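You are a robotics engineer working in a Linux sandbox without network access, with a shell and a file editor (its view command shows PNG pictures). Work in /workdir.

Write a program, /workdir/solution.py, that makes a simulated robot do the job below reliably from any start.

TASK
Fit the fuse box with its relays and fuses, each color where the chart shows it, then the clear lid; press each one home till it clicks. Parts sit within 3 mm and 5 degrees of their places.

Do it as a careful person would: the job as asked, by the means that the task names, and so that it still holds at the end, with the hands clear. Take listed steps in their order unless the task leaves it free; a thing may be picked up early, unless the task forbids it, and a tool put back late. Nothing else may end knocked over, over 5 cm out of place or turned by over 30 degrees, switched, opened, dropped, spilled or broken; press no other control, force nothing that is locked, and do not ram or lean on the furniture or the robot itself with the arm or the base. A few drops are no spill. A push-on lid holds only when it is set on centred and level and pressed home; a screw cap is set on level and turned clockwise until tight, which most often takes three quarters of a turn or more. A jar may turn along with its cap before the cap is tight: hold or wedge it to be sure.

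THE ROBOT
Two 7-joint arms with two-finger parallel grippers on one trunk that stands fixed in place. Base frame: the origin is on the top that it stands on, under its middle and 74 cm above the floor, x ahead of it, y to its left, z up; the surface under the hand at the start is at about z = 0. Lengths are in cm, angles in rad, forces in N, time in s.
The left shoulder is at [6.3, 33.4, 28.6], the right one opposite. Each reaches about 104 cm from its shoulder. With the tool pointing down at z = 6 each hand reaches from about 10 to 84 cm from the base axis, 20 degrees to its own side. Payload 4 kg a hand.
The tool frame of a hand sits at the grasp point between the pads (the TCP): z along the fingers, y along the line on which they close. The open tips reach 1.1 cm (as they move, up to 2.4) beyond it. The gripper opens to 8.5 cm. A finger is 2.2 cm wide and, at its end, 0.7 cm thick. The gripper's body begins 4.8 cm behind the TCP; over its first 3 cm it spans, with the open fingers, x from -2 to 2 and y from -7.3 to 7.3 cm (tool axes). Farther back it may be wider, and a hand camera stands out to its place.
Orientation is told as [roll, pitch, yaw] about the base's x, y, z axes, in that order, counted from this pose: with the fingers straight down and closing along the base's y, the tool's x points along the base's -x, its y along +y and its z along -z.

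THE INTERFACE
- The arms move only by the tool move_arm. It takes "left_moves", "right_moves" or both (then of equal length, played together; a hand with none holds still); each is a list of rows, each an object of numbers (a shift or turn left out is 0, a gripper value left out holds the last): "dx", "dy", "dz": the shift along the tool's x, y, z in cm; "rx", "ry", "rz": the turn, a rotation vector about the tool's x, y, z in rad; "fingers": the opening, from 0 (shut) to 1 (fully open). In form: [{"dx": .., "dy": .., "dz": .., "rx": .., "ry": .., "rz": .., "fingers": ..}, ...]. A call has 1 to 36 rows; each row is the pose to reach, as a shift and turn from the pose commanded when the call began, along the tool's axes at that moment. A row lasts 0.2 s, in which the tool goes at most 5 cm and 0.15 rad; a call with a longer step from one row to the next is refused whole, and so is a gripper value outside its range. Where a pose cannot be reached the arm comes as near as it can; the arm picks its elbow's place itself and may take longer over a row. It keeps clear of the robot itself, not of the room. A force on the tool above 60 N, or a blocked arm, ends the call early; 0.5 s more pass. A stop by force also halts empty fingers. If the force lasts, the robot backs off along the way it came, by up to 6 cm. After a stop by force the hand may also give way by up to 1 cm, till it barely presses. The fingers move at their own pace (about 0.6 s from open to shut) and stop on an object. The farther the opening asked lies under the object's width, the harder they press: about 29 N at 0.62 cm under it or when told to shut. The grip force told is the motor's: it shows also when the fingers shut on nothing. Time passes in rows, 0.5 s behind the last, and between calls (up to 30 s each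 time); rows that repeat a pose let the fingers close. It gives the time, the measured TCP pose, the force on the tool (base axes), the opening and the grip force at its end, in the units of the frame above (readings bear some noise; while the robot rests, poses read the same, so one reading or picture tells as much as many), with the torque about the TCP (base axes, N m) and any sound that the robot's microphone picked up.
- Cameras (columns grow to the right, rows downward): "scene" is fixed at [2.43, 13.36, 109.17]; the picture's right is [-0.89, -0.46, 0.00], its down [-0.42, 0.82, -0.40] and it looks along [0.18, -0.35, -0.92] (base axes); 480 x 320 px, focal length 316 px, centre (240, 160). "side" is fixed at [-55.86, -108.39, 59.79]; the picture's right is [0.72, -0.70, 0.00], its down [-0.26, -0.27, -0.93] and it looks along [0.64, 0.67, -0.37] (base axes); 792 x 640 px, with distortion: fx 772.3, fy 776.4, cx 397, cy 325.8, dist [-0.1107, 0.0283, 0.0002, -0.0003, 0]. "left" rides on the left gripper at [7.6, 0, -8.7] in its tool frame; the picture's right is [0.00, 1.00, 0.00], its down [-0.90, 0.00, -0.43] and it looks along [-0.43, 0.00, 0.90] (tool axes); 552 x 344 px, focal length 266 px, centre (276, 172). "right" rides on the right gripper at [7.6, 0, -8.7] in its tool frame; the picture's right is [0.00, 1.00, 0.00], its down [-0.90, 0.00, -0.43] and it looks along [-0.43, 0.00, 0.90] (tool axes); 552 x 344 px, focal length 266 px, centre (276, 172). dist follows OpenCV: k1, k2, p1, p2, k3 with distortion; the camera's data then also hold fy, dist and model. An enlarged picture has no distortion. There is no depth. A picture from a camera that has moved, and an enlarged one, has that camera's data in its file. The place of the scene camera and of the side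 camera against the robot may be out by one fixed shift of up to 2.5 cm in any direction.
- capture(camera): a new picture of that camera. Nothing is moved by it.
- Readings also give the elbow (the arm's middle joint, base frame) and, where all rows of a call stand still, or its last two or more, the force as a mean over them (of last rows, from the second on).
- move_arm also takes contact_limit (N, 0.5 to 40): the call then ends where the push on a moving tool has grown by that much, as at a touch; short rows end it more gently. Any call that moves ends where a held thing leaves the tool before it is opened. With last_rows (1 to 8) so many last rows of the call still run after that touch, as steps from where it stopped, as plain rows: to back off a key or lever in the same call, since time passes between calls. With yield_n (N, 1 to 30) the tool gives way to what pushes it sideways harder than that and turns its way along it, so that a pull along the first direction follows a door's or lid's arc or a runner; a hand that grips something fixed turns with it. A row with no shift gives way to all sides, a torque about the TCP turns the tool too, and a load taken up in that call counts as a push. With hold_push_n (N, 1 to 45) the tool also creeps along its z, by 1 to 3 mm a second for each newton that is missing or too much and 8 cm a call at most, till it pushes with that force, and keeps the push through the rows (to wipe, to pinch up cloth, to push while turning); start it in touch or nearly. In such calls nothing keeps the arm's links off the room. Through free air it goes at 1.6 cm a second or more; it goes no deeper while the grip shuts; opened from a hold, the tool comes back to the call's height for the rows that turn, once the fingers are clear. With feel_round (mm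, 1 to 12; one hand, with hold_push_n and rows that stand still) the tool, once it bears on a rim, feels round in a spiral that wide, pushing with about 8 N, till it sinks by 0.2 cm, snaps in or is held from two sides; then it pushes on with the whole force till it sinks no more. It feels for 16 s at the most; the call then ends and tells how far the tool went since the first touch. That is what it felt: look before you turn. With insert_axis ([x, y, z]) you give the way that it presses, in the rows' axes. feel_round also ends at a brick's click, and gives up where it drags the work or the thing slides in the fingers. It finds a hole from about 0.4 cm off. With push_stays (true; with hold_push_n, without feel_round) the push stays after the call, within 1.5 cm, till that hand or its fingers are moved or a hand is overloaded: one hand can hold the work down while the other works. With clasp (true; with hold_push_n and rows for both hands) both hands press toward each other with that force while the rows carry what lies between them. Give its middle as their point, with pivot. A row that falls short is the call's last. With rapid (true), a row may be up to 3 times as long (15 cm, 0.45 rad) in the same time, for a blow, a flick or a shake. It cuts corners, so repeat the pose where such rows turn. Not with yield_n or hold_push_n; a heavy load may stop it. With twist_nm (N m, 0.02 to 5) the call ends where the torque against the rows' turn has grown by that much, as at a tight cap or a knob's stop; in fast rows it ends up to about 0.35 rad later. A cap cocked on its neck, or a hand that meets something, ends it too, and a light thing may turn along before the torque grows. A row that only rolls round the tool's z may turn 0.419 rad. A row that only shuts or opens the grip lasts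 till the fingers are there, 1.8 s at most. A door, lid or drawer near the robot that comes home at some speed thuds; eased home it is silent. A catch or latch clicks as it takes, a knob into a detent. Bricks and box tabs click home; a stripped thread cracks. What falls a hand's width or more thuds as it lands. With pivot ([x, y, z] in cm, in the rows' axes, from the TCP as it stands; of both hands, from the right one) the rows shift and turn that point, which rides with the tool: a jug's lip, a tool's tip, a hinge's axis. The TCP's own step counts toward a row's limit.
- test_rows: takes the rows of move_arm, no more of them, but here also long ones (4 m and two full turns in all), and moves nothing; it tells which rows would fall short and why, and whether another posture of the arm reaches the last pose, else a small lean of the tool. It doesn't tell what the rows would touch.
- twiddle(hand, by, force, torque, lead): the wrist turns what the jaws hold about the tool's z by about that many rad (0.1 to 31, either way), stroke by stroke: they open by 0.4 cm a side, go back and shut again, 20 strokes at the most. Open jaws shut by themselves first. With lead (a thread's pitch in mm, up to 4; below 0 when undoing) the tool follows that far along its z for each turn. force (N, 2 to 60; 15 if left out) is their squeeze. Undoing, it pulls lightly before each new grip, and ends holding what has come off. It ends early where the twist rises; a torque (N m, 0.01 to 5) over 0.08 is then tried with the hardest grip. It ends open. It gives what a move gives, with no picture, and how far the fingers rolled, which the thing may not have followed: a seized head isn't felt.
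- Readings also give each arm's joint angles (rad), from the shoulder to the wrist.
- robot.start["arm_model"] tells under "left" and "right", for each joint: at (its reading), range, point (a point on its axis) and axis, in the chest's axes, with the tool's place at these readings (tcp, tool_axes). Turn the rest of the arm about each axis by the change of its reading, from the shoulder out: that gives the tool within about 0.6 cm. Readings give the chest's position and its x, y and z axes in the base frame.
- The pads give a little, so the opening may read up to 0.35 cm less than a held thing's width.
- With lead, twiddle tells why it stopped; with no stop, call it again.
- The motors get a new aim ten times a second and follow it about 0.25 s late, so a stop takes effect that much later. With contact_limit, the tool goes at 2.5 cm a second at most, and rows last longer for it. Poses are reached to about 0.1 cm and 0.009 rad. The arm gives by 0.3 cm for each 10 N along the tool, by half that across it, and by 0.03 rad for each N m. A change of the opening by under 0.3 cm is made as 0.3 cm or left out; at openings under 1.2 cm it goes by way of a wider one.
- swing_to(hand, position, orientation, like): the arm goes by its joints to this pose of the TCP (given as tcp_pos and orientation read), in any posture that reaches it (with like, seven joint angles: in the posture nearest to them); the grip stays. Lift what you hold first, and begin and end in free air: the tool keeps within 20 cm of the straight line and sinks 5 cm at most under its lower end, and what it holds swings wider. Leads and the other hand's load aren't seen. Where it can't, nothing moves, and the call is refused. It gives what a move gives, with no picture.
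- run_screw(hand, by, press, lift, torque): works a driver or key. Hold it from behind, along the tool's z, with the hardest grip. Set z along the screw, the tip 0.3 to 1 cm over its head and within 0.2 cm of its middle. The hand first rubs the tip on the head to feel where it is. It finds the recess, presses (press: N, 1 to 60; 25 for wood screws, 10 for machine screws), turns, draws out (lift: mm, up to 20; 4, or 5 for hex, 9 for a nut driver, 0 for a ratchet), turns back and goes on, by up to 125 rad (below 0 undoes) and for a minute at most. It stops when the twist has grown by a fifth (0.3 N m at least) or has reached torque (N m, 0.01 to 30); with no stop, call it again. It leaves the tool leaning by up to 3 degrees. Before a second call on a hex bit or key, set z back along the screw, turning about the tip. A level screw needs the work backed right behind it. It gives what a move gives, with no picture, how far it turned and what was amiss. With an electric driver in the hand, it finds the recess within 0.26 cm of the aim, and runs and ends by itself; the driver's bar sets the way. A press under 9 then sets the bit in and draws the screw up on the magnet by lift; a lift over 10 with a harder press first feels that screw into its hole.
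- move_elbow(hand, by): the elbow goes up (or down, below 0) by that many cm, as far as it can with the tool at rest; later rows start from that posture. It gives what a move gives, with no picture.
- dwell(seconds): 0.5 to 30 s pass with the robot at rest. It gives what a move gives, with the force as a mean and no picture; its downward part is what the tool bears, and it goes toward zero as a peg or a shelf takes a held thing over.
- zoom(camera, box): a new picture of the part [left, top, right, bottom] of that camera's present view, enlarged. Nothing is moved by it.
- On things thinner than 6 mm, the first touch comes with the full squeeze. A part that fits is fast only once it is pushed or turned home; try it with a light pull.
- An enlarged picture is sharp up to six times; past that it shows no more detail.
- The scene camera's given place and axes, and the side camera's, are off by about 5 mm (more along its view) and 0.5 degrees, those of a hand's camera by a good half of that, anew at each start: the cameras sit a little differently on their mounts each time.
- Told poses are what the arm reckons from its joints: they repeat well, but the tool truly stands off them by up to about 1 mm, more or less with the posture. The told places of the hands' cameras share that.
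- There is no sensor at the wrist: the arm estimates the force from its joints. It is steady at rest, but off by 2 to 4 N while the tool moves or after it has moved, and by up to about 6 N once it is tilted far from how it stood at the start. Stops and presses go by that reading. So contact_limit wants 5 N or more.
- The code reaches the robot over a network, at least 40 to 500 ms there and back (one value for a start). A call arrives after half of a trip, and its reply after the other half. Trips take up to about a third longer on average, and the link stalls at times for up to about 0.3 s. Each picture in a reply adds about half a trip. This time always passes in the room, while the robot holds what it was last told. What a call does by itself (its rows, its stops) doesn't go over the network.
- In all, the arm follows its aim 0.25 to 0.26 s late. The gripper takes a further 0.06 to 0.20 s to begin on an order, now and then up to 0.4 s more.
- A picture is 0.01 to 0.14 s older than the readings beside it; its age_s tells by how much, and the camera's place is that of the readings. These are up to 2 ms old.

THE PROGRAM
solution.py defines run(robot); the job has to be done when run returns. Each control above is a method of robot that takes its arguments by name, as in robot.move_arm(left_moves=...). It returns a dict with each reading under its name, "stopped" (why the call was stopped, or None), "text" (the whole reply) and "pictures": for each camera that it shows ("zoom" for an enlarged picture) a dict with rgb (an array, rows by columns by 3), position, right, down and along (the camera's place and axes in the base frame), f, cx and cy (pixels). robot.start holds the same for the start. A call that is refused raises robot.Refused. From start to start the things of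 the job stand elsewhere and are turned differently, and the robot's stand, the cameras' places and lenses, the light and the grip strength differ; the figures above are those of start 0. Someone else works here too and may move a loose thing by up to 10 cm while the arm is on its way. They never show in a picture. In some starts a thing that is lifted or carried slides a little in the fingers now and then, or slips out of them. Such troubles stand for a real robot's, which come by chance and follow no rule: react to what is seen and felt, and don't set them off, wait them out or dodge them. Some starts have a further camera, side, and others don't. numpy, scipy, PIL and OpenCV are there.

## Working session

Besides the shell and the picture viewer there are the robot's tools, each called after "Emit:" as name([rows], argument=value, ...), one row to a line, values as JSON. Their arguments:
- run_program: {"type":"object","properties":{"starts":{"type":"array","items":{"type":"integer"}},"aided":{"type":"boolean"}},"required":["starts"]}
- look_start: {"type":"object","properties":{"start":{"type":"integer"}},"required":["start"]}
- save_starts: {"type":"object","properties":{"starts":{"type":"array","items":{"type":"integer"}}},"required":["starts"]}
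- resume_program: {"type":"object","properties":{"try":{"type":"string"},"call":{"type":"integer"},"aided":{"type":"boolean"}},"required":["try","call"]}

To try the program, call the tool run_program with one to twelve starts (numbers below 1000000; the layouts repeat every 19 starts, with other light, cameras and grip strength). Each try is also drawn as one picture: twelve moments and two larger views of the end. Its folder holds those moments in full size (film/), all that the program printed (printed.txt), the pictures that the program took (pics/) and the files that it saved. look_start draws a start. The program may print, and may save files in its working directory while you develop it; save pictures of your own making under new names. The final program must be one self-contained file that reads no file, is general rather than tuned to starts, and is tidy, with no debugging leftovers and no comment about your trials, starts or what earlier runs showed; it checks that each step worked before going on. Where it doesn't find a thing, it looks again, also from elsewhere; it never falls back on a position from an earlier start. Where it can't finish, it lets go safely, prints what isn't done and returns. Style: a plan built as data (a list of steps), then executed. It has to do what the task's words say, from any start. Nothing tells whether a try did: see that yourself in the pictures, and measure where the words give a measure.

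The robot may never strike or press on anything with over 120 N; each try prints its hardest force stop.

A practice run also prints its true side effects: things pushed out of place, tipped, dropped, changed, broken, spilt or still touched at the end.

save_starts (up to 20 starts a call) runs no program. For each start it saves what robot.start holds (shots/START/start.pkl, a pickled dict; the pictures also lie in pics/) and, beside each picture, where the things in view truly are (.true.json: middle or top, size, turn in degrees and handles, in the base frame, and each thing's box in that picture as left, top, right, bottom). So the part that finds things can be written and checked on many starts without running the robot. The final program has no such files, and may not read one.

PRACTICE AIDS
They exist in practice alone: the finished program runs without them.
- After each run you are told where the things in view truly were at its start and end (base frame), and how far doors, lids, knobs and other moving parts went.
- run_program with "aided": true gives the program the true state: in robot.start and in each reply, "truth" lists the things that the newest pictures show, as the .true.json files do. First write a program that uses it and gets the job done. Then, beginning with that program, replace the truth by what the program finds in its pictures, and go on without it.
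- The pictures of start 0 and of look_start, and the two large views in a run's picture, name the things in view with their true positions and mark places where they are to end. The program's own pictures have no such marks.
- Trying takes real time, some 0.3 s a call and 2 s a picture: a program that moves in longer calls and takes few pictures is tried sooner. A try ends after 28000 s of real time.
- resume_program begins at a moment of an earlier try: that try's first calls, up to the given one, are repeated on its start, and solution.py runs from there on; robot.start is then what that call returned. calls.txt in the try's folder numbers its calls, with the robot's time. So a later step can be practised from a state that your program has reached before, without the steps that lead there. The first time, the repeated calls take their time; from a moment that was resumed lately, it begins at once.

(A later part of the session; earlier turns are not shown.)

```bash
cd /workdir; cat src/f_survey.py
```

```text
# ---------------------------------------------------------------------------- finding things

VIEW_DISTANCE = {FUSE: 23, RELAY: 23, LID: 30}


def from_above(outward):
    return 4 * (1 - outward[:, 2])


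class Survey:
    """Finds the box, the chart and the loose things, and keeps the workplace's record of them."""

    def __init__(self, place):
        self.place, self.rig = place, place.rig
        self.widths = {hand: {} for hand in HANDS}
        self.boxes = {}

    def first_views(self):
        """Pictures that need no knowledge of the bench: the scene, then the hands from high up."""
        yield self.place.photo("scene")
        for x, y in itertools.product((30, 55), (0, 25, -25)):
            try:
                yield self.place.photo(self.place.view(np.array([x, y, 0.0]), 52, from_above))
            except Trouble:
                continue

    def find_box_and_chart(self):
        pictures, box, chart = [], (None, 0.0), (None, 0.0)
        for picture in self.first_views():
            pictures.append(picture)
            box = max(box, find_box(picture, shift(45, 0), 45), key=lambda found: found[1])
            if box[1] > 0.6:
                chart = max((find_chart(p, box[0], 48, np.pi) for p in pictures), key=lambda found: found[1])
                if chart[1] > 0.4:
                    self.place.box, self.place.chart = box[0], chart[0]
                    self.place.fence_in(box[0], WORK_SPAN)
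                    return
        raise Trouble("the box or the chart is not to be seen")

    def marks(self, hand, picture, box, slack):
        """The marks that a picture shows whole."""
        marks = find_marks(picture, box, slack)
        return {i: mark for i, mark in marks.items() if abs(mark[1] - self.widths[hand].get(i, mark[1])) < 0.1}

    def calibrate(self, hand):
        """Learn where an arm reckons the box and how its camera sits, by turning the camera over the deck."""
        place, rig = self.place, self.rig
        leans = [(azimuth, tilt) for tilt in np.arange(0, 0.9, 0.1) for azimuth in np.arange(0, 6.2, np.pi / 6)]
        targets = [place.box @ shift(z=DECK) @ turn("z", azimuth) @ turn("y", tilt) @ shift(z=17) @ DOWN
                   @ turn("z", roll) for azimuth, tilt in leans for roll in (0, 1.5, 3)]
        place.reach(np.array(targets), np.repeat([8 * tilt for _, tilt in leans], 3), [hand])
        posture, pictures, box = rig.joints(hand), [], place.box
        for roll in np.array([2.2, 0, -2.2]) * (np.sign(posture[6]) or 1):
            posture[6] = roll
            if place.space(hand).clearance(posture)[0] > 0 and place.travel(hand, posture):
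                wide = place.photo(hand)
                if not self.boxes and not pictures:
                    rough = find_box(wide, box, 6)[0]
                    box = max(rough, rough @ turn("z", np.pi), key=lambda box: len(find_marks(wide, box, 1.0)))
                pictures.append(place.photo(hand, carry(box, (0, 0, DECK)), 11, wide))
        tool = rig.arms[hand].forward(posture)[0][0]
        for aside in (-5, 5):
            nearer, reached = rig.arms[hand].follow(tool @ shift(-2, aside, 8), posture)
            if reached[0] and place.space(hand).clearance(nearer)[0] > 0 and place.travel(hand, nearer[0]):
                pictures.append(place.photo(hand))
        for slack in (1.2, 0.4, 0.15):
            views = [(picture, find_marks(picture, box, slack)) for picture in pictures]
            if sum(len(marks) >= 6 for _, marks in views) < 2:
                raise Trouble("the print on the box is not to be made out")
            box, fix, misses = fit_box(views, box, np.eye(4), 1.0, 0.25)
            for picture in pictures:
                picture.frame = picture.told @ fix
        if np.median(misses) > 0.06:
            raise Trouble("the views of the box disagree")
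        self.widths[hand] = {i: np.median([marks[i][1] for _, marks in views if i in marks])
                             for i in {i for _, marks in views for i in marks}}
        place.box, self.boxes[hand], rig.fix[hand] = box, box, fix
        place.fence_in(box, WORK_SPAN)

    def locate_box(self, hand, socket):
        """The box as an arm reckons it in its present posture over a socket."""
        place, box = self.place, self.boxes.get(hand, self.place.box)
        wide = place.photo(hand)
        self.note(wide)
        picture = place.photo(hand, carry(box, (0.6 * socket.x, 0.6 * socket.y, DECK)), 8, wide)
        picture.hidden |= picture.cover_blocks(place.fitted_blocks(), 0.15)
        marks = self.marks(hand, picture, box, 0.35)
        if len(marks) < 3:
            return box
        fitted, _, misses = fit_box([(picture, marks)], box, self.rig.fix[hand], 0.1, 1e-4)
        return fitted if np.median(misses) < 0.06 else box

    def align_scene(self):
        """Shift the scene camera so that it shows the box where the hands found it."""
        place, rig = self.place, self.rig
        wide = place.photo("scene")
        picture = place.photo("scene", carry(place.box, (0, 0, DECK)), 16, wide)
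        seen, score = find_box(picture, place.box, 5)
        if score > 0.5:
            picture.frame = shift(*(place.box - seen)[:3, 3]) @ picture.frame
            rig.fix["scene"] = np.linalg.inv(picture.told) @ picture.frame
            marks = find_marks(picture, place.box, 0.8)
            if len(marks) >= 8:
                rig.fix["scene"] = fit_box([(picture, marks)], place.box, rig.fix["scene"], 1e-3, 1.5)[1]

    def read_chart(self):
        """The colour for each socket, looking from several sides until all are read."""
        place, colours = self.place, [None] * len(SOCKETS)
        for side in (0, -0.5, 0.5, 0):
            face = place.chart @ CHART_FACE
            best = unit(face[:3, :3] @ (side, 0.5, 1))
            hand = place.view(carry(face, (0, -2, 4)), 38, lambda outward: 6 * (1 - outward @ best))
            picture = place.photo(hand)
            chart, score = find_chart(picture, place.chart, 12, 0.3)
            if score > 0.45:
                place.chart = chart
                colours = [old or new for old, new in zip(colours, read_chart(picture, chart))]
            if all(colours):
                return colours
        raise Trouble("the chart is not to be read")

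    def deceptive(self, thing):
        """Whether a thing is seen where the box's print and bolts or the lid's sheen may look like one."""
        place = self.place
        gap = min(block_distance(thing.position, block) for block in place.box_blocks() + place.lid_blocks())
        return place.on_box(thing.position) or (family(thing.colour) == "gray" and gap < 0.8)

    def sight(self, picture, missing):
        """The things that a picture shows, and for each whether it is seen well enough to go by.

        A missing colour is also sought at the chart's foot, on the lid and among the fitted parts.
        """
        place, seen = self.place, {}
        usual = picture.cover_blocks(place.chart_blocks() + place.fitted_blocks(), 0.6)
        for colour in (*HUE_RANGES, "gray", "black"):
            sought, covered, raised = colour == family(missing), usual, picture.deck
            if sought:
                panel = place.chart @ CHART_FACE, (19, 10.8, 0)
                covered = picture.cover_blocks([panel] + place.fitted_blocks(colour), 0.3)
                raised = raised | picture.cover_blocks([(frame @ shift(z=half[2]), (*half[:2], 0))
                                                        for frame, half in place.lid_blocks()])
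            for name, point, yaw, sound, alone in sightings(picture, colour, covered, raised):
                if place.in_work_area(point, alone):
                    seen[Thing(name, planar(*point[:2], yaw, point[2]), sought=sought)] = sound
        return seen

    def note(self, picture, missing=None):
        """Bring the record of the loose things up to date with a picture."""
        place, seen = self.place, self.sight(picture, missing)
        bare = picture.wood & ~picture.hidden
        for thing in list(place.loose):
            gaps = {other: np.linalg.norm(picture.onto(picture.project(other.position), thing.position[2]) - thing.position)
                    for other in seen if family(other.colour) == family(thing.colour)}
            nearest = min(gaps, key=gaps.get, default=None)
            if nearest is None or gaps[nearest] > 1.8 + thing.kind.pins:
                if picture.sample(bare, thing.position + spread(0.8, 0.8, 0.8)).all():
                    place.loose.remove(thing)
            elif seen.pop(nearest) and (not thing.measured or gaps[nearest] > 1.6):
                thing.frame, thing.measured = nearest.frame, False
        place.loose += [thing for thing, sound in seen.items() if sound]
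        place.loose = [thing for thing in place.loose if thing.looks or thing.sought or not self.deceptive(thing)]

    def search(self, done, near, missing=None):
        """Look over the bench, beginning near a point, until done() holds; tells whether it does."""
        place = self.place
        spots = spread(37.5, 50, 25) + (42.5, 0, 0)
        spots = [near * (1, 1, 0)] + sorted(filter(place.in_work_area, spots), key=lambda s: np.linalg.norm(s - near))
        spots = [spot for spot in spots if all(block_distance(spot, block) > 0 for block in place.fence)]
        for hand in HANDS:
            place.park(hand)
        wide = place.photo("scene")
        for spot in spots:
            if wide.sample(np.ones(wide.shape), spot + rim(8, 8, 16)).any():
                self.note(place.photo("scene", spot, 19, wide), missing)
        for distance, spot in itertools.product((42, 30), spots):
            if done():
                return True
            with suppress(Trouble):
                self.note(place.photo(place.view(spot, distance, from_above)), missing)
        return done()

    def record(self, thing, frame, colours):
        """Enter a thing's measured pose, and the colours that its upward face showed."""
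        thing.looks += filter(None, colours)
        thing.colour = max(thing.looks[::-1], key=thing.looks.count)
        thing.frame, thing.measured, thing.dubious = frame, True, False
        self.place.loose = [other for other in self.place.loose if other is thing
                            or np.linalg.norm(other.position - thing.position) > 1.2]

    def measure(self, hand, thing):
        """Measure a thing from where a hand is; gives the fit (0 if it is not seen) and whether its top end is certain."""
        place = self.place
        wide = place.photo(hand)
        before, known = thing.frame, thing.measured
        self.note(wide)
        if thing not in place.loose:
            raise Trouble(f"the {thing} is not where it was")
        picture = place.photo(hand, thing.position, 2.2 + max(thing.kind.half), wide)
        ground = thing.bottom if thing.measured else DECK * (thing.position[2] > DECK + thing.kind.pins)
        frame, fit, certain = measure(picture, thing.colour, thing.position, ground, before if thing.measured else None)
        colour = face_colour(picture, thing.colour, frame) if fit > 0.3 else None
        if colour is None and not (known and fit > 0.4 and apart(frame, before) < 0.4):
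            return 0.0, False
        if known and apart(frame, before) < 1.5:
            twins = [np.eye(4), turn("z", np.pi)] + [turn("x", np.pi), turn("y", np.pi)] * (not certain)
            frame = max((frame @ twin for twin in twins), key=lambda twin: (twin * before)[:3, :3].sum())
        self.record(thing, frame, [colour])
        return fit, certain

    def fresh_view(self, point, distance, tried, cost=from_above, without=None):
        """Aim a hand camera at a point from a side that is not yet among those tried; gives that hand."""
        hand = self.place.view(point, distance, lambda outward: cost(outward) + sum(4 * (outward @ other > 0.9) for other in tried),
                               1.2, without=without)
        tried.append(unit(carry(self.rig.tool(hand), CAMERA[:3, 3]) - point))
        return hand

    def look_round(self, thing):
        """Measure a thing that may lean or lie on something, by pictures from three sides."""
        place, tried, pictures = self.place, [], []
        point = np.append(thing.position[:2], max(thing.position[2], 3.5))
        for _ in range(3):
            hand = self.fresh_view(point, VIEW_DISTANCE[thing.kind], tried, without=thing)
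            pictures.append(place.photo(hand, point, 4 + max(thing.kind.half), place.photo(hand)))
        taken = place.box_blocks()[:1] + place.fitted_blocks()
        frame, fit = measure_freely(pictures, thing.colour, thing.position, taken, place.rng)
        colours = [face_colour(picture, thing.colour, frame) for picture in pictures]
        if fit < 0.35 or not any(colours):
            thing.measured, thing.dubious = False, True
            if self.deceptive(thing):
                place.loose.remove(thing)
            raise Trouble(f"the {thing} is not to be made out")
        self.record(thing, frame, colours)

    def inspect(self, thing):
        """Look closely at a thing, from several sides if need be, until its pose is known."""
        def end_on(outward):
            axis = thing.frame[:3, 2 if thing.measured else 0]
            return from_above(outward) + 12 * np.maximum(0, 0.55 - np.abs(outward @ axis)) * (thing.kind is FUSE)

        def look():
            return self.measure(self.fresh_view(thing.position, VIEW_DISTANCE[thing.kind], tried, end_on, thing), thing)

        tried = []
        fit, certain = look()
        if fit < 0.55 or thing.mishaps > 1 or thing in self.place.strays():
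            self.look_round(thing)
            certain = thing.kind is not FUSE or thing in self.place.strays()
        while not certain and len(tried) < 4:
            _, certain = look()

    def check_fitted(self):
        """Look at the box till each part has shown its colour in its socket; one that doesn't counts as loose."""
        place, tried, unseen = self.place, [], dict(self.place.fitted)
        middle = carry(place.box, (0, 0, DECK))
        while unseen and len(tried) < 3:
            hand = self.fresh_view(middle + UP, 28, tried)
            picture = place.photo(hand, middle, 12, place.photo(hand))
            unseen = {socket: thing for socket, thing in unseen.items()
                      if face_colour(picture, thing.colour, thing.frame) != thing.colour}
        for socket, thing in unseen.items():
            del place.fitted[socket]
            place.loose.append(Thing(thing.colour, thing.frame, sought=True))
```

```bash
cd /workdir; cat src/g_plan.py src/h_work.py
```

```text
# ---------------------------------------------------------------------------- planning a move

# A way to hold a thing: the tool's pose, the thing's pose in the tool, its width, the opening before.
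Grasp = namedtuple("Grasp", "tool held width opening cost")
# Take a thing with a grasp, coming from one posture; set it at a goal, coming from another.
Move = namedtuple("Move", "cost hand grasp take goal put")
RELEASE_GAP = 0.7
ON_ANY_SIDE = [ON_WIDE_SIDE @ turn("z", quarter * np.pi / 2) for quarter in range(4)]


def grasps(thing, axes, slants, skews=(0.0,), offsets=((0.0, 0.0),), gap=1.2):
    """Grasps that close along the level ones of a thing's axes; axes and slants map to their costs.

    A slant above zero has the camera on the upper side; a skew turns the thing as the fingers
    shut; an offset moves the pads along the thing and up.
    """
    kind, frame = thing.kind, thing.frame
    up = int(np.abs(frame[2, :3]).argmax())
    normal, half = frame[:3, up] * np.sign(frame[2, up]), kind.half[up]
    level_axes, found = [axis for axis in axes if axis != up and abs(frame[2, axis]) < 0.6], []
    for axis, sign, slant, (along, higher) in itertools.product(level_axes, (1, -1), slants, offsets):
        across, pins = sign * frame[:3, axis], kind.pins * (axis == 2)
        width, length = 2 * kind.half[axis] + pins, 2 * kind.half[3 - up - axis]
        ahead = 0.45 * abs(np.sin(slant))
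        if abs(slant) > 0.6:
            ahead = min(ahead, max(length / 2, 0.7) - 0.25 - PAD_HALF * np.cos(slant))
        height = max(half - kind.grip, 0.2 - half + PAD_HALF * abs(np.sin(slant))) + higher * half
        level = pose(np.column_stack([np.cross(normal, across), across, -normal]),
                     carry(frame, (0, 0, -pins / 2)) + height * normal)
        tool = shift(ahead * np.sign(slant) + along) @ turn("y", slant) @ shift(z=-finger_reach(width))
        held = np.linalg.inv(level @ tool) @ frame
        for skew in skews:
            opening = round(width * np.cos(skew) + min(length, 3.4) * abs(np.sin(skew)) + gap, 1)
            cost = axes[axis] + 6 * abs(across[2]) + slants[slant] + 3 * abs(skew) + abs(along) + 2 * higher
            found.append(Grasp(level @ turn("z", skew) @ tool, held, width, min(opening, FULL_OPENING), cost))
    return found


def top_grasps(thing):
    return grasps(thing, {1: 0} if thing.kind is LID else {0: 0, 1: 0.2}, {0.0: 0})


def slanted_grasps(thing):
    """Grasps from the side of a lying part's top end, which allow a quarter turn to upright."""
    found = grasps(thing, {0: 0, 1: 0}, {0.87: 0, 0.97: 0.4, 0.78: 0.4, -0.72: 1.5})
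    return [grasp for grasp in found if grasp.held[2, 2] < 0]


def any_grasps(thing, cramped):
    """Grasps good enough to carry a thing elsewhere; with many more where it lies cramped."""
    axes = {0: 2, 1: 0} if thing.kind is LID else {0: 0, 1: 0, 2: 0.7}
    slants = np.arange(-0.8, 1.15, 0.1) if cramped else (0, 0.25, 0.5, 0.75, 0.9, -0.25, -0.5, -0.75)
    slants = {slant: 1.5 * abs(slant) + (slant < -0.01) for slant in slants}
    if not cramped:
        return grasps(thing, axes, slants)
    offsets = list(itertools.product((0.0, 0.6, -0.6), (0.0, 0.35)))
    return grasps(thing, axes, slants, (0.0, 0.2, -0.2, 0.4, -0.4, 0.6, -0.6), offsets, 0.7)


def approach(tools, kind):
    """The poses by which the hand comes to each of some poses: along its fingers, then straight down."""
    raised = shift(z=1.5 + kind.pins) @ tools
    return np.stack([raised @ shift(z=-STAND_OFF), raised @ shift(z=-STAND_OFF / 2), raised, tools], -3)


class Planner:
    """Finds moves that bring a thing nearer to being fitted."""

    def __init__(self, place):
        self.place, self.rig = place, place.rig

    def entries(self, hand, tools, costs, kind, space, way):
        """Cheapest first: (cost, index, posture) from which a hand gets to one of some poses."""
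        roomy = np.flatnonzero(space.room_for_hand(tools) > 0.1)
        paths = approach(tools[roomy], kind)
        index, joints, strain = self.rig.arms[hand].postures(paths[:, 0])
        totals = costs[roomy][index] + strain + way(joints)
        order = np.argsort(totals)
        for start in range(0, len(order), 100):
            some = order[start:start + 100]
            clear = space.stroke(joints[some], paths[index[some], 1:])[1]
            totals[some] += 0.6 * np.maximum(0, 3.5 - space.clearance(joints[some]))
            for i in sorted(some[clear > 0.1], key=totals.item):
                yield totals[i], roomy[index[i]], joints[i]

    def takes(self, thing, options, without, hands):
        """The best few (cost, hand, grasp, posture) for taking a thing."""
        found = []
        for hand, opening in itertools.product(hands, {grasp.opening for grasp in options}):
            some = [grasp for grasp in options if grasp.opening == opening]
            tools, costs = np.array([grasp.tool for grasp in some]), np.array([grasp.cost for grasp in some])
            space, best = self.place.space(hand, opening, without=without), {}
            for cost, i, joints in self.entries(hand, tools, costs, thing.kind, space,
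                                                lambda joints: self.place.effort(hand, joints) * (thing is without)):
                best.setdefault(i, (cost, hand, some[i], joints))
                if len(best) > 5:
                    break
            found += best.values()
        return sorted(found, key=lambda take: take[0])[:24]

    def puts(self, hand, grasp, start, thing, goals, costs, without):
        """Cheapest first: (cost, goal, posture) for setting a held thing at one of some goals."""
        tools = goals @ np.linalg.inv(grasp.held)
        load = None if any(map(self.place.on_box, goals[:1, :3, 3])) else (thing.kind, grasp.held)
        space = self.place.space(hand, grasp.width + RELEASE_GAP, load, without)
        for cost, i, joints in self.entries(hand, tools, costs, thing.kind, space,
                                            lambda joints: 0.4 * np.abs(joints - start).max(1)
                                            + self.place.aversion(hand, joints)):
            yield cost, goals[i], joints

    def passable(self, thing, move):
        """Whether the arm finds its way to the thing, and with it to the goal."""
        place, hand = self.place, move.hand
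        empty = place.space(hand, move.grasp.opening)
        laden = place.space(hand, move.grasp.width, (thing.kind, move.grasp.held), thing)
        return (place.route(hand, self.rig.joints(hand), move.take, empty) is not None
                and place.route(hand, move.take, move.put, laden) is not None)

    def move(self, thing, options, goals, costs, sequel=None):
        """The cheapest move of a thing to one of some goals, or None.

        sequel(thing there, hand) tells what the move after it would cost that hand.
        """
        best, sequels = None, {}
        for cost, hand, grasp, take in self.takes(thing, options, thing, HANDS) if len(goals) else ():
            if best and cost + costs.min() > best.cost - 0.4:
                break
            found, allowed = best, len(sequels) + 24
            for more, goal, put in self.puts(hand, grasp, take, thing, goals, costs, thing):
                if (found and cost + more > found.cost - 0.3) or len(sequels) > allowed:
                    break
                key = goal.tobytes()
                if key not in sequels:
                    sequels[key] = {h: sequel(Thing(thing.colour, goal, True), h) if sequel else 0 for h in HANDS}
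                after = min(max(0, later - 0.8) + 0.8 * (h != hand) for h, later in sequels[key].items())
                if cost + more + after < (found.cost if found else np.inf):
                    found = Move(cost + more + after, hand, grasp, take, goal, put)
            if found is not best and self.passable(thing, found):
                best = found
        return best

    def bench_goals(self, thing, attitudes, avoid=None):
        """Poses at free spots, near the box and handy for the arms, with their costs; well away from a point to avoid."""
        room = 10.0 if thing.kind is LID else 3.5
        spots, gaps = self.place.free_spots(room, thing)
        spans = np.array([np.linalg.norm(spots[:, :2] - arm.shoulder[:2], axis=1) for arm in self.rig.arms.values()])
        costs = (np.linalg.norm(spots - self.place.box[:3, 3], axis=1) / 40
                 + np.linalg.norm(spots - thing.position, axis=1) / 80
                 + np.maximum(0, room + 5 - gaps) / 4 + np.maximum(0, np.abs(spans - 48).min(0) - 8) / 5)
        for spot in self.place.trouble_spots():
            costs += np.linalg.norm(spots[:, :2] - spot[:2], axis=1) < 4
        if avoid is not None:
            away = np.linalg.norm((spots - avoid)[:, :2], axis=1)
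            costs += np.maximum(0, room + 18 - away) / 2
            costs[away < np.linalg.norm((thing.position - avoid)[:2]) + 4] = np.inf
        chosen = []
        for i in np.argsort(costs)[:np.isfinite(costs).sum()]:
            if len(chosen) < 16 and all(np.linalg.norm(spots[i] - spots[j]) > 5 for j in chosen):
                chosen.append(i)
        turns = [turn("z", yaw) @ resting(thing.kind, attitude)
                 for attitude in attitudes for yaw in np.arange(0, 6.2, np.pi / 6)]
        goals = np.array([shift(*spots[i]) @ t for i in chosen for t in turns])
        return goals.reshape(-1, 4, 4), np.repeat(costs[chosen], len(turns))

    def relocate(self, thing, sequel=None, avoid=None):
        """A move to a free spot on the bench."""
        as_it_is = [ON_HEAD] if thing.frame[2, 2] < -0.7 and sequel is None else []
        goals = self.bench_goals(thing, [np.eye(4)] if thing.upright else ON_ANY_SIDE + as_it_is, avoid)
        return (self.move(thing, any_grasps(thing, False), *goals, sequel)
                or self.move(thing, any_grasps(thing, True), *goals, sequel))

    def put_aside(self, hand, thing, grasp):
        """A goal on the bench for a thing that is held, and the posture to come from."""
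        joints, space = self.rig.joints(hand), self.place.space(hand)
        goals = self.bench_goals(thing, [np.eye(4)] + ON_ANY_SIDE * (thing.kind is not LID))
        for _, goal, posture in itertools.islice(self.puts(hand, grasp, joints, thing, *goals, None), 12):
            if self.place.route(hand, joints, posture, space) is not None:
                return goal, posture
        raise Trouble(f"there is no place to put the {thing}")

    def next_move(self, thing, socket):
        """The next move of a thing on its way to its socket, or None."""
        home = self.place.box @ shift(socket.x, socket.y, socket.kind.seat)
        homes, flips = np.array([home, home @ turn("z", np.pi)]), np.array([0, 0 if thing.kind is LID else 6.0])

        def seating(there, hand):
            return min((cost + next(self.puts(hand, grasp, take, there, homes, flips, thing), [np.inf])[0] - 0.4
                        for cost, _, grasp, take in self.takes(there, top_grasps(there), thing, [hand])), default=np.inf)

        def standing(there, hand):
            return min((take[0] for take in self.takes(there, slanted_grasps(there), thing, [hand])), default=np.inf)

        move, settled = None, thing.kind is LID or not (leaning(thing.frame) or thing in self.place.strays())
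        if settled and thing.upright:
            move = self.move(thing, top_grasps(thing), homes, flips)
        elif settled and abs(thing.frame[2, 2]) < 0.5:
            move = self.move(thing, slanted_grasps(thing), *self.bench_goals(thing, [np.eye(4)]), seating)
        return (move or self.relocate(thing, seating if thing.upright else standing)
                or self.relocate(thing, avoid=thing.position))
# ---------------------------------------------------------------------------- handling

class Worker:
    """Carries out moves: takes a thing, and sets it down or presses it home."""

    def __init__(self, survey):
        self.survey, self.place, self.rig = survey, survey.place, survey.rig
        self.way_out = None

    def carry_out(self, thing, move, socket=None):
        self.take(thing, move)
        self.carry_to(move.put)
        if self.place.on_box(move.goal[:3, 3]):
            self.set_in(socket, move.goal)
        else:
            self.set_down(move.goal)

    def go_in(self, hand, tool, kind):
        """Come from the stand-off to just above a pose, and note the way back."""
        high, _, raised, _ = approach(tool, kind)
        self.way_out = hand, [raised, high]
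        if self.rig.lower(hand, raised, 0.5, 10) > 0.3:
            raise Trouble(f"the {hand} hand met something on its way down")

    def back_out(self):
        """Leave the bench or the box by the way that the hand came."""
        if self.way_out:
            (hand, path), self.way_out = self.way_out, None
            if self.rig.tool(hand)[2, 3] > path[0][2, 3]:
                path = path[1:]
            self.rig.glide(hand, path)

    def take(self, thing, move):
        """Go to a thing, look once more, grip it and lift it."""
        rig, hand, grasp, planned = self.rig, move.hand, move.grasp, thing.frame
        rig.grip(hand, grasp.opening)
        if not self.place.travel(hand, move.take):
            raise Trouble(f"the {hand} arm finds no way to the {thing}")
        colour = thing.colour
        if not self.survey.measure(hand, thing)[0]:
            thing.measured = False
            raise Trouble(f"the {thing} is not to be made out")
        change = difference(planned, thing.frame)
        if np.linalg.norm(change[:3]) > 0.8 or np.linalg.norm(change[3:]) > 0.15 or colour != thing.colour:
            raise Trouble(f"the {thing} is not as it was")
        tool = thing.frame @ np.linalg.inv(planned) @ grasp.tool
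        self.go_in(hand, tool, thing.kind)
        thing.measured = False
        if rig.lower(hand, tool, 0.4, 8) > 0.3:
            raise Trouble(f"the fingers met something above the {thing}")
        miss = difference(rig.tool(hand), tool)
        opening = rig.grip(hand, 0)
        if not -0.45 < opening - grasp.width < 0.45:
            rig.grip(hand, grasp.opening)
            raise Trouble(f"the fingers did not close on the {thing}")
        self.place.load = Load(hand, thing, grasp._replace(held=shift(miss[0], 0, miss[2]) @ grasp.held), opening)
        self.place.loose.remove(thing)
        self.back_out()

    def holding(self):
        load = self.place.load
        return load is not None and self.rig.opening(load.hand) > load.opening - 0.45

    def check_load(self):
        if not self.holding():
            raise Trouble(f"the {self.place.load.thing} slipped out of the fingers")

    def carry_to(self, posture):
        hand, thing, _, _ = self.place.load
        self.check_load()
        if not self.place.travel(hand, posture):
            raise Trouble(f"the {hand} arm finds no way with the {thing}")
        self.check_load()

    def let_go(self, frame):
        """Open the fingers and record the thing as resting at a pose."""
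        hand, thing, grasp, opening = self.place.load
        self.rig.grip(hand, max(opening, grasp.width) + RELEASE_GAP)
        self.place.load, thing.frame, thing.measured = None, frame, not leaning(thing.frame)
        thing.moves += 1
        self.place.loose.append(thing)

    def set_down(self, goal):
        """Lower the held thing onto a spot of the bench, if that is still free."""
        hand, thing, grasp, _ = self.place.load
        self.survey.note(self.place.photo(hand))
        tool = goal @ np.linalg.inv(grasp.held)
        if self.place.space(hand).room_for_hand(tool[None])[0] < -0.1:
            raise Trouble(f"the spot for the {thing} is no longer free")
        self.go_in(hand, tool, thing.kind)
        self.rig.lower(hand, shift(z=-0.4) @ tool, 0.12, 5, 0.65)
        self.check_load()
        self.let_go(goal)
        self.back_out()

    def set_in(self, socket, goal):
        """Feel the held thing into its socket and push it home till it clicks."""
        rig, place = self.rig, self.place
        hand, thing, grasp, _ = place.load
        home = self.survey.locate_box(hand, socket) @ np.linalg.inv(place.box) @ goal
        if place.strays():
            raise Trouble("something loose lies on the box")
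        tool = home @ np.linalg.inv(grasp.held)
        sink = DECK - Thing(thing.colour, home, True).bottom
        self.go_in(hand, tool, thing.kind)
        rig.clicked = False
        proud = rig.lower(hand, tool, 0.12, 6, sink + 0.3)
        if proud > sink + 0.8:
            raise Trouble(f"the {thing} met something above its socket")
        if proud > sink - 0.2:
            rig.feel_in(hand, 24)
        self.check_load()
        proud = rig.tool(hand)[2, 3] - tool[2, 3]
        if not rig.clicked and (proud > sink - 0.3 or apart(rig.tool(hand), tool) > 0.7):
            raise Trouble(f"the {thing} did not go into its socket")
        rig.push(hand, thing.kind.push)
        self.way_out = hand, approach(rig.tool(hand), thing.kind)[[2, 0]]
        self.let_go(goal)
        if not rig.clicked:
            self.press(hand, thing, home)
        place.loose.remove(thing)
        place.fitted[socket] = thing
        self.back_out()

    def press(self, hand, thing, home):
        """Press a thing that stands in its socket home with the shut finger tips, easing off between pushes."""
        rig = self.rig
        tool = pose(rig.tool(hand)[:3, :3], carry(home, (0, 0, thing.kind.half[2] + finger_reach(0))))
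        above = shift(z=2.2) @ tool
        self.way_out = hand, [above, shift(z=STAND_OFF) @ tool]
        rig.glide(hand, [above])
        rig.grip(hand, 0)
        for force in (20, 26, 32, 38):
            rig.lower(hand, shift(z=-0.2) @ tool, 0.15, 6, 1.5)
            rig.push(hand, force)
            proud = rig.tool(hand)[2, 3] - tool[2, 3]
            rig.glide(hand, [above])
            if rig.clicked:
                return
        thing.frame = shift(z=proud) @ thing.frame
        raise Trouble(f"the {thing} did not click home")
```

```bash
cd /workdir; cat src/i_job.py; cat dev/hooks.py dev/r5.py; cat rep.sh
```

```text
# ---------------------------------------------------------------------------- the job

# A step of the plan is tried so many times; the job ends at a vital one that does not work.
Step = namedtuple("Step", "name action tries vital")
FAULTS = (Trouble, ArithmeticError, LookupError, ValueError, cv2.error)


class Job:
    """The actions of the plan, and the way back from a trouble."""

    def __init__(self, robot):
        self.rig = Rig(robot)
        self.place = Workplace(self.rig)
        self.survey, self.planner = Survey(self.place), Planner(self.place)
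        self.worker = Worker(self.survey)
        self.colours = {LID_SOCKET: "black"}

    def fold_arms(self):
        for hand in HANDS:
            tool = self.rig.tool(hand)
            self.rig.glide(hand, [shift(z=max(0.1, 33 - tool[2, 3])) @ tool], opening=3)
        self.park_arms()

    def park_arms(self):
        for hand in sorted(HANDS, key=lambda hand: self.rig.tool(hand)[2, 3], reverse=True):
            self.place.park(hand)

    def read_chart(self):
        if not self.survey.boxes:
            raise Trouble("the box is not measured")
        self.colours.update(zip(SOCKETS, self.survey.read_chart()))
        self.place.doubt = 0.0

    def find_things(self):
        self.park_arms()
        self.survey.align_scene()
        needed = Counter(map(family, self.colours.values()))
        self.survey.search(lambda: not needed - Counter(family(thing.colour) for thing in self.place.loose),
                           self.place.box[:3, 3])

    def choose(self, colour):
        """The handiest loose thing of a colour; failing that, one of a like colour to look at again."""
        place = self.place

        def kin():
            return [thing for thing in place.loose if family(thing.colour) == family(colour)]

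        def likely():
            return [thing for thing in kin() if not thing.dubious and (thing.colour == colour or len(thing.looks) < 2)]

        def rank(thing):
            doubts = thing.mishaps // 3 + 2 * thing.dubious + (thing.colour != colour) * (1 + len(thing.looks))
            return doubts, -thing.moves, apart(thing.frame, place.box)

        if not likely() and not self.survey.search(likely, place.box[:3, 3], colour) and not kin():
            raise Trouble(f"nothing {colour} is to be found")
        thing = min(kin(), key=rank)
        thing.measured &= thing.colour == colour
        return thing

    def fit(self, socket):
        """Bring a thing of the socket's colour home in it, move by move."""
        place = self.place
        for _ in range(12):
            if socket in place.fitted:
                return
            colour = self.colours[socket]
            thing = next(iter(place.strays()), None) or self.choose(colour)
            try:
                if not thing.measured:
                    self.survey.inspect(thing)
                    continue
                move = self.planner.next_move(thing, socket) if thing.colour == colour else self.planner.relocate(thing)
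                if move:
                    self.worker.carry_out(thing, move, socket)
                else:
                    self.make_room(thing)
            except Trouble:
                thing.mishaps += 1
                thing.measured &= thing.mishaps < 2
                raise
        raise Trouble("the moves lead nowhere")

    def make_room(self, thing):
        """Measure or move away a neighbour of a thing that no hand gets at."""
        gaps = {other: min(block_distance(thing.position, block) for block in other.blocks())
                for other in self.place.loose if other is not thing}
        for other in sorted((other for other in gaps if gaps[other] < 12), key=gaps.get):
            if not other.measured:
                return self.survey.inspect(other)
            move = self.planner.relocate(other, avoid=thing.position)
            if move:
                return self.worker.carry_out(other, move)
        raise Trouble(f"no hand gets at the {thing}")

    def complete(self):
        """Fit what had to be left out at first."""
        for socket in SOCKETS:
            self.fit(socket)

    def recover(self):
        """Leave the place of a trouble, and put down what the hand holds or look for what it has lost."""
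        place, worker = self.place, self.worker
        if place.load and not worker.holding():
            where, lost = self.rig.tool(place.load.hand)[:3, 3], place.load.thing
            place.load, known = None, set(place.loose)
            worker.back_out()
            self.survey.search(lambda: any(family(thing.colour) == family(lost.colour)
                                           for thing in set(place.loose) - known), where, lost.colour)
        worker.back_out()
        if place.load:
            hand, thing, grasp, _ = place.load
            goal, posture = self.planner.put_aside(hand, thing, grasp)
            worker.carry_to(posture)
            worker.set_down(goal)
            thing.measured = False

    def attempt(self, step):
        """Try a step till it works; tells whether it did."""
        for _ in range(step.tries):
            try:
                self.recover()
                step.action()
                return True
            except FAULTS as fault:
                print(f"{step.name}: {fault}")
                self.place.shun()
        return False

    def unfitted(self):
        return [f"{self.colours.get(socket, 'a')} {socket.kind.name}" if socket.kind is not LID else "lid"
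                for socket in [*SOCKETS, LID_SOCKET] if socket not in self.place.fitted]


def make_plan(job):
    plan = [Step("fold the arms", job.fold_arms, 3, True),
            Step("find the box and the chart", job.survey.find_box_and_chart, 2, True)]
    plan += [Step(f"measure the box with the {hand} hand", partial(job.survey.calibrate, hand), 2, False) for hand in HANDS]
    plan += [Step("read the chart", job.read_chart, 3, True),
             Step("find the parts", job.find_things, 2, False)]
    plan += [Step(f"fit socket {number}", partial(job.fit, socket), 8, False) for number, socket in enumerate(SOCKETS, 1)]
    plan += [Step("check the fitted parts", job.survey.check_fitted, 2, False),
             Step("fit what is left", job.complete, 12, True),
             Step("fit the lid", partial(job.fit, LID_SOCKET), 12, True)]
    return plan


def run(robot):
    job = Job(robot)
    for step in make_plan(job):
        if not job.attempt(step) and step.vital:
            break
    job.attempt(Step("clear the hands", job.park_arms, 4, False))
    unfitted = job.unfitted()
    print("Not fitted: " + ", ".join(unfitted) + "." if unfitted else "All parts and the lid have clicked home.")
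import pickle, time, sys, types, traceback, builtins
LOG=open('log.txt','w'); T0=time.time(); RIG=[None]; CALLS=[0]
np.set_printoptions(precision=2,suppress=True,linewidth=250)
def log(*a):
    builtins.print(f"[{CALLS[0]} {RIG[0].readings['time_s'] if RIG[0] else 0:.0f}s {time.time()-T0:.0f}r]",*a,file=LOG,flush=True)
def print(*a):
    e=sys.exc_info()[1]
    if e is not None and not isinstance(e,Trouble): log('EXC',traceback.format_exc())
    log('PRINT',*a)
    if str(a[0]).startswith(('Not fit','All parts')): builtins.print(*a)
def dump(name,p,**kw):
    d=dict(shot=dict(rgb=p.rgb,right=p.told[:3,0],down=p.told[:3,1],along=p.told[:3,2],position=p.told[:3,3],f=p.focal,cx=p.centre[0]+.5,cy=p.centre[1]+.5),fix=np.linalg.inv(p.told)@p.frame,hidden=np.packbits(p.hidden),bench=p.bench,truth=getattr(RIG[0],'truth',None),**kw)
    pickle.dump(d,open(f'{name}{CALLS[0]:04d}.pkl','wb'))
def true_frame(t):
    k=KIND_OF['black' if 'lid' in t['name'] else t['name'].split()[0]]
    if k is LID: return planar(*t['centre'][:2],np.radians(t['yaw']),t['centre'][2]+2.05)
    return shift(*t['centre'])@turn('z',np.radians(t['yaw']))@turn('x',np.radians(t['tilt']))@shift(z=k.pins/2)
def terr(frame):
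    c=[t for t in getattr(RIG[0],'truth',None) or [] if 'chart' not in t['name']]
    if not c: return ''
    t=min(c,key=lambda t:np.linalg.norm(true_frame(t)[:3,3]-frame[:3,3])); T=true_frame(t)
    return f"| true {t['name']} d={(frame-T)[:3,3]} zz={frame[:3,2]@T[:3,2]:.3f} xx={frame[:3,0]@T[:3,0]:.3f} tilt={t['tilt']}"
def register():
    m=types.ModuleType(__name__); m.__dict__.update(globals()); sys.modules[__name__]=m
def checkpoint(job):
    rig=job.rig; r,rig.robot=rig.robot,None; rd=rig.readings; rig.readings={k:v for k,v in rd.items() if k not in('pictures','truth')}
    pickle.dump((CALLS[0],job),open(f'state{CALLS[0]:04d}.pkl','wb')); rig.robot,rig.readings=r,rd
def restore(f,robot):
    register(); CALLS[0],job=pickle.load(open(f,'rb')); job.rig.robot=robot; RIG[0]=job.rig; JOB[0]=job; return job
def hook(cls,name):
    old=getattr(cls,name)
    def deco(f):
        setattr(cls,name,lambda self,*a,**k:f(lambda:old(self,*a,**k),self,*a,**k))
    return deco
JOB=[None]
@hook(Job,'__init__')
def _(old,self,robot): old(); RIG[0]=self.rig; JOB[0]=self; register()
@hook(Rig,'call')
def _(old,self,control,**a):
    try: r=old()
    except Trouble as e: log('  refused',control,str(e)[-60:]); raise
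    CALLS[0]+=1
    if 'truth' in r: self.truth=r['truth']
    if r.get('heard'): log('  heard',r['heard'])
    if r['stopped'] and 'changed by as much' not in r['stopped'] and 'sank and bears' not in r['stopped']: log('  stopped',r['stopped'][:150])
    return r
@hook(Rig,'lower')
def _(old,self,hand,tool,step,force,*a):
    n=CALLS[0]; h=old()
    if force!=10 or h>.15 or CALLS[0]>n+1: log(f'  lower {force} h={h:.2f} calls={CALLS[0]-n}')
    return h
@hook(Rig,'grip')
def _(old,self,hand,o):
    w=old()
    if o==0: log('  grip',w)
    return w
@hook(Rig,'check')
def _(old,self,hand,aim,reply):
    try: old()
    except Trouble: log('  MISS',hand,difference(aim,self.tool(hand)),self.tool(hand)[:3,3],self.joints(hand),reply[hand+'_contact_force'],[l for l in reply['text'].split('\n') if 'reach' in l]); raise
def _push(old,self,hand,force):
    T=self.tool(hand); old(); log('  push/feel',force,'went',difference(T,self.tool(hand))[:3],'z',round(self.tool(hand)[2,3],2),'w',self.opening(hand),self.clicked,self.readings[hand+'_contact_force'],(self.readings['stopped'] or '-')[29:60])
hook(Rig,'push')(_push); hook(Rig,'feel_in')(_push)
@hook(Job,'attempt')
def _(old,self,step):
    log('STEP',step.name); checkpoint(self); return old()
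@hook(Job,'read_chart')
def _(old,self): old(); log(list(self.colours.values())[1:],self.place.chart[:2,3],np.degrees(heading(self.place.chart)))
@hook(Survey,'calibrate')
def _(old,self,h): old(); log(h,self.place.box[:2,3],np.degrees(heading(self.place.box)),100*difference(np.eye(4),self.rig.fix[h]))
@hook(Survey,'note')
def _(old,self,p,*a):
    before={t:(t.frame,t.measured) for t in self.place.loose}; old()
    new=[t for t in self.place.loose if t not in before]; gone=[t for t in before if t not in self.place.loose]
    moved=[t for t in self.place.loose if t in before and before[t][1] and not t.measured]
    f=lambda ts:[(t.colour,*t.position.round(1).tolist()) for t in ts]
    if new or gone or moved: log('  note',*a,'new',f(new),'gone',f(gone),'moved',f(moved))
    if (new or gone or moved) and (self.place.fitted or self.place.load): dump('note',p,box=self.place.box,chart=self.place.chart,fitted=[(t.colour,t.frame) for t in self.place.fitted.values()])
_measure=measure
QUIET=[False]
_free=measure_freely
def measure_freely(ps,colour,point,taken,rng):
    QUIET[0]=True
    try: r=_free(ps,colour,point,taken,rng)
    finally: QUIET[0]=False
    log(f'  FREE {colour} fit={r[1]:.2f}',r[0][:3,3],r[0][2,:3],terr(r[0]))
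    for i,p in enumerate(ps): dump(f'free{CALLS[0]:04d}_{i}',p,colour=colour,point=point,taken=taken,box=JOB[0].place.box)
    return r
def measure(p,colour,point,ground,known=None):
    r=_measure(p,colour,point,ground,known)
    if QUIET[0]: return r
    log(f'  measure {colour} fit={r[1]:.2f} certain={r[2]}',r[0] is not None and terr(r[0]))
    if r[1]<.42 or (r[0] is not None and ' zz=1.000' not in terr(r[0]) and ' zz=0.99' not in terr(r[0]) and terr(r[0])): dump('meas',p,colour=colour,point=point,ground=ground,known=known)
    return r
_face=face_colour
def face_colour(p,colour,frame):
    c=_face(p,colour,frame)
    if c!=colour: log('  COLOUR',colour,'->',c); dump('face',p,colour=colour,frame=frame)
    return c
@hook(Survey,'locate_box')
def _(old,self,hand,so):
    b=old(); B=self.boxes.get(hand,self.place.box); log('  box',(b-B)[:2,3],round(np.degrees(wrap(heading(b)-heading(B))),2),'same' if b is B else '',terr(self.rig.tool(hand)@self.place.load.grasp.held)); return b
@hook(Worker,'carry_out')
def _(old,self,t,m,so=None):
    log('MOVE',t,t.position,m.hand,'->',m.goal[:3,3],'up' if m.goal[2,2]>.9 else 'side',f'cost {m.cost:.1f} slant {np.arccos(-m.grasp.tool[2,2].clip(-1,1)):.2f} w {m.grasp.width}'); old()
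DROPPED=set(); DR=[None]
@hook(Worker,'set_in')
def _(old,self,socket,goal):
    place,rig=self.place,self.rig; hand,thing,grasp,_=place.load
    if DR[0] is None: DR[0]=np.random.default_rng(int(abs(place.box[0,3])*1e5))
    rng=DR[0]
    if socket in DROPPED or (socket.kind is FUSE and rng.random()<.35): DROPPED.add(socket); return old()
    DROPPED.add(socket); T=rig.tool(hand)
    for _ in range(20):
        t=shift(*rng.uniform(-3.5,3.5,2),-rng.choice([0,3,4.5]))@T
        j,ok=rig.arms[hand].follow(t,rig.joints(hand))
        if ok[0] and place.space(hand).clearance(j)[0]>.1: break
    else: return old()
    rig.glide(hand,[t]); rig.grip(hand,grasp.width+1); rig.call('dwell',seconds=.6); rig.glide(hand,[T]); rig.grip(hand,0); place.photo(hand); place.photo('scene')
    c=[x for x in rig.truth if x['name'].split()[-1]==thing.kind.name and (thing.kind is LID or x['name']==str(thing))]
    log('DROP',thing,t[:3,3],'->',[(carry(np.linalg.inv(place.box),x['centre']).round(1).tolist(),x['tilt']) for x in c])
    raise Trouble('forced drop')
for d in "$@"; do echo "== $d $(tail -1 $d/log.txt | cut -c1-70) moves=$(grep -c MOVE $d/log.txt)"; grep -E "PRINT|EXC|COLOUR|heard (thud|pop)|MISS|stopped|grip 0.0" $d/log.txt | grep -v "All parts" | sed 's/; the commanded pose is now the measured one//' | cut -c1-170; done
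```

```bash
cd /workdir; for s in 5 6 15; do echo "=== $s"; grep -n -A25 "DROP lid" runs/022_start$s/log.txt | cut -c1-220; tail -3 runs/022_start$s/log.txt | cut -c1-200; done
```

```text
=== 5
542:[1596 2985s 3454r] DROP lid [53.62  7.26 18.71] -> [([-1.4, -6.2, 6.0], 25)]
543-[1596 2985s 3454r] PRINT fit the lid: forced drop
544-[1600 2993s 3465r]   note black new [] gone [('black', 77.6, -7.0, 5.5)] moved []
545-[1655 3088s 3586r]   note black new [('black', 0.3, 44.2, 5.5)] gone [] moved []
546-[1658 3091s 3593r]   measure black fit=0.57 certain=True | true yellow fuse d=[-49.27  37.95   0.75] zz=1.000 xx=0.790 tilt=1
547-[1658 3091s 3593r]   COLOUR black -> None
548-[1667 3101s 3611r]   FREE black fit=0.22 [ 0.44 43.83  4.95] [0. 0. 1.] | true yellow fuse d=[-44.36  37.63   0.75] zz=1.000 xx=0.887 tilt=1
549-[1667 3101s 3611r]   COLOUR black -> None
550-[1667 3101s 3611r]   COLOUR black -> None
551-[1667 3101s 3611r] PRINT fit the lid: the lid is not to be made out
552-[1683 3114s 3636r]   note black new [] gone [('black', -3.9, 44.3, 5.5)] moved []
553-[1723 3198s 3738r]   note black new [('black', -2.4, 43.1, 5.5)] gone [] moved []
554-[1726 3201s 3743r]   measure black fit=0.51 certain=True | true yellow fuse d=[-50.7   37.43   0.75] zz=1.000 xx=0.768 tilt=1
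555-[1726 3201s 3743r]   COLOUR black -> None
556-[1735 3214s 3767r]   FREE black fit=0.36 [-7.13 44.59  0.65] [-1.  0.  0.] | true yellow fuse d=[-51.93  38.39  -3.55] zz=-0.012 xx=0.000 tilt=1
557-[1735 3214s 3767r]   COLOUR black -> None
558-[1735 3214s 3767r]   COLOUR black -> None
559-[1735 3214s 3769r] MOVE lid [-7.13 44.59  0.65] left -> [27.   18.    4.95] up cost 4.2 slant 0.87 w 1.36
560-[1739 3225s 3785r]   measure black fit=0.57 certain=False | true yellow fuse d=[-50.75  38.31  -1.85] zz=1.000 xx=0.736 tilt=1
561-[1739 3225s 3785r]   COLOUR black -> None
562-[1739 3225s 3785r] PRINT fit the lid: the lid is not to be made out
563-[1742 3229s 3795r]   measure black fit=0.43 certain=True | true yellow fuse d=[-52.47  39.23   0.75] zz=1.000 xx=0.000 tilt=1
564-[1742 3229s 3795r]   COLOUR black -> None
565-[1751 3242s 3818r]   FREE black fit=0.33 [-8.69 44.    0.36] [0.58 0.   0.82] | true yellow fuse d=[-53.49  37.8   -3.84] zz=0.824 xx=0.572 tilt=1
566-[1751 3242s 3818r]   COLOUR black -> None
567-[1751 3242s 3818r]   COLOUR black -> None
[2175 3963s 5028r] PRINT fit the lid: the lid is not to be made out
[2175 3963s 5028r] STEP clear the hands
[2176 3979s 5044r] PRINT Not fitted: lid.
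=== 6
575:[1658 3726s 4001r] DROP lid [20.72  4.99 18.7 ] -> [([-2.0, -5.7, 6.0], 25)]
576-[1658 3726s 4001r] PRINT fit the lid: forced drop
577-[1670 3741s 4034r]   note black new [] gone [('gray', 54.7, 33.6, 1.4)] moved []
578-[1678 3752s 4047r]   note black new [('gray', 16.3, -10.8, 1.4)] gone [] moved []
579-[1680 3754s 4051r]   note black new [] gone [('gray', 16.7, -7.9, 5.4)] moved []
580-[1711 3829s 4157r]   note black new [('gray', 24.2, 16.6, 1.4)] gone [] moved []
581-[1713 3832s 4163r]   note black new [('gray', 12.9, -7.4, 1.4)] gone [] moved []
582-[1726 3858s 4203r]   note black new [] gone [('gray', 12.9, -7.4, 1.4)] moved []
583-[1752 3921s 4292r]   note black new [] gone [('gray', 24.2, 16.6, 1.4)] moved []
584-[1770 3935s 4322r]   note black new [('gray', 10.1, 8.4, 1.4)] gone [] moved []
585-[1803 4013s 4425r]   note black new [('gray', 12.0, -6.1, 1.4)] gone [] moved []
586-[1805 4016s 4429r]   note black new [] gone [('gray', 10.1, 8.4, 1.4)] moved []
587-[1816 4039s 4466r]   note black new [] gone [('gray', 12.0, -6.1, 1.4)] moved []
588-[1838 4090s 4534r] PRINT fit the lid: nothing black is to be found
589-[1924 4255s 4764r]   note black new [('gray', 10.9, -92.0, 1.4)] gone [] moved []
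590-[1928 4262s 4774r] PRINT fit the lid: nothing black is to be found
591-[1950 4283s 4814r]   note black new [('gray', 10.0, 8.6, 1.4)] gone [] moved []
592-[2020 4442s 5021r] PRINT fit the lid: nothing black is to be found
593-[2054 4487s 5080r]   note black new [] gone [('gray', 11.0, 10.6, 1.4)] moved []
594-[2073 4536s 5137r]   note black new [('gray', 23.9, 17.3, 1.4)] gone [] moved []
595-[2079 4546s 5149r]   note black new [] gone [('gray', 23.9, 17.3, 1.4)] moved []
596-[2110 4607s 5226r] PRINT fit the lid: nothing black is to be found
597-[2157 4690s 5335r]   note black new [] gone [('gray', 11.0, -92.1, 1.4)] moved []
598-[2165 4709s 5356r]   note black new [('gray', 9.6, -4.8, 1.4)] gone [] moved []
599-[2180 4740s 5393r]   note black new [] gone [('gray', 12.0, -6.1, 1.4)] moved []
600-[2202 4793s 5450r] PRINT fit the lid: nothing black is to be found
[2654 5680s 6541r] PRINT fit the lid: the fingers did not close on the lid
[2654 5680s 6541r] STEP clear the hands
[2657 5687s 6550r] PRINT Not fitted: lid.
=== 15
532:[1653 3168s 3768r] DROP lid [28.34 16.41 23.21] -> [([2.6, -1.7, 6.5], 16)]
533-[1653 3168s 3768r] PRINT fit the lid: forced drop
534-[1705 3247s 3893r]   note black new [('yellow', -1.9, -87.3, 0.8), ('gray', 1.1, -95.4, 1.4)] gone [] moved []
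535-[1708 3256s 3903r]   note black new [('yellow', 4.7, -85.5, 0.8)] gone [] moved []
536-[1775 3350s 4065r]   note black new [('gray', 24.8, 4.1, 1.4)] gone [] moved []
537-[1781 3360s 4082r]   note black new [] gone [('gray', 24.8, 4.1, 1.4)] moved []
538-[1802 3412s 4161r]   note black new [('gray', 12.7, -82.1, 1.4)] gone [] moved []
539-[1844 3496s 4303r] PRINT fit the lid: nothing black is to be found
540-[1938 3659s 4570r]   note black new [('yellow', 0.6, -99.9, 0.8)] gone [] moved []
541-[1941 3666s 4580r] PRINT fit the lid: nothing black is to be found
542-[2037 3819s 4826r] PRINT fit the lid: nothing black is to be found
543-[2134 3972s 5065r]   note black new [('white', 38.1, -71.2, 1.4)] gone [] moved []
544-[2134 3972s 5065r] PRINT fit the lid: nothing black is to be found
545-[2188 4042s 5167r]   note black new [] gone [('white', 38.1, -71.2, 1.4)] moved []
546-[2206 4079s 5219r]   note black new [('gray', 0.2, -20.8, 1.4)] gone [] moved []
547-[2219 4102s 5252r]   note black new [] gone [('gray', 0.2, -20.8, 1.4)] moved []
548-[2232 4135s 5300r] PRINT fit the lid: nothing black is to be found
549-[2332 4293s 5521r] PRINT fit the lid: nothing black is to be found
550-[2429 4448s 5739r]   note black new [] gone [('yellow', 0.3, -99.7, 0.8)] moved []
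551-[2429 4448s 5739r] PRINT fit the lid: nothing black is to be found
552-[2527 4608s 5964r] PRINT fit the lid: nothing black is to be found
553-[2626 4772s 6198r] PRINT fit the lid: nothing black is to be found
554-[2723 4930s 6424r] PRINT fit the lid: nothing black is to be found
555-[2758 4962s 6481r]   note black new [('black', 26.2, 4.8, 5.5)] gone [] moved []
556-[2760 4965s 6485r]   note new [] gone [('black', 26.2, 4.8, 5.5)] moved []
557-[2760 4965s 6485r] PRINT fit the lid: the lid is not where it was
[2760 4965s 6485r] PRINT fit the lid: the lid is not where it was
[2760 4965s 6485r] STEP clear the hands
[2761 4969s 6490r] PRINT Not fitted: lid.
```

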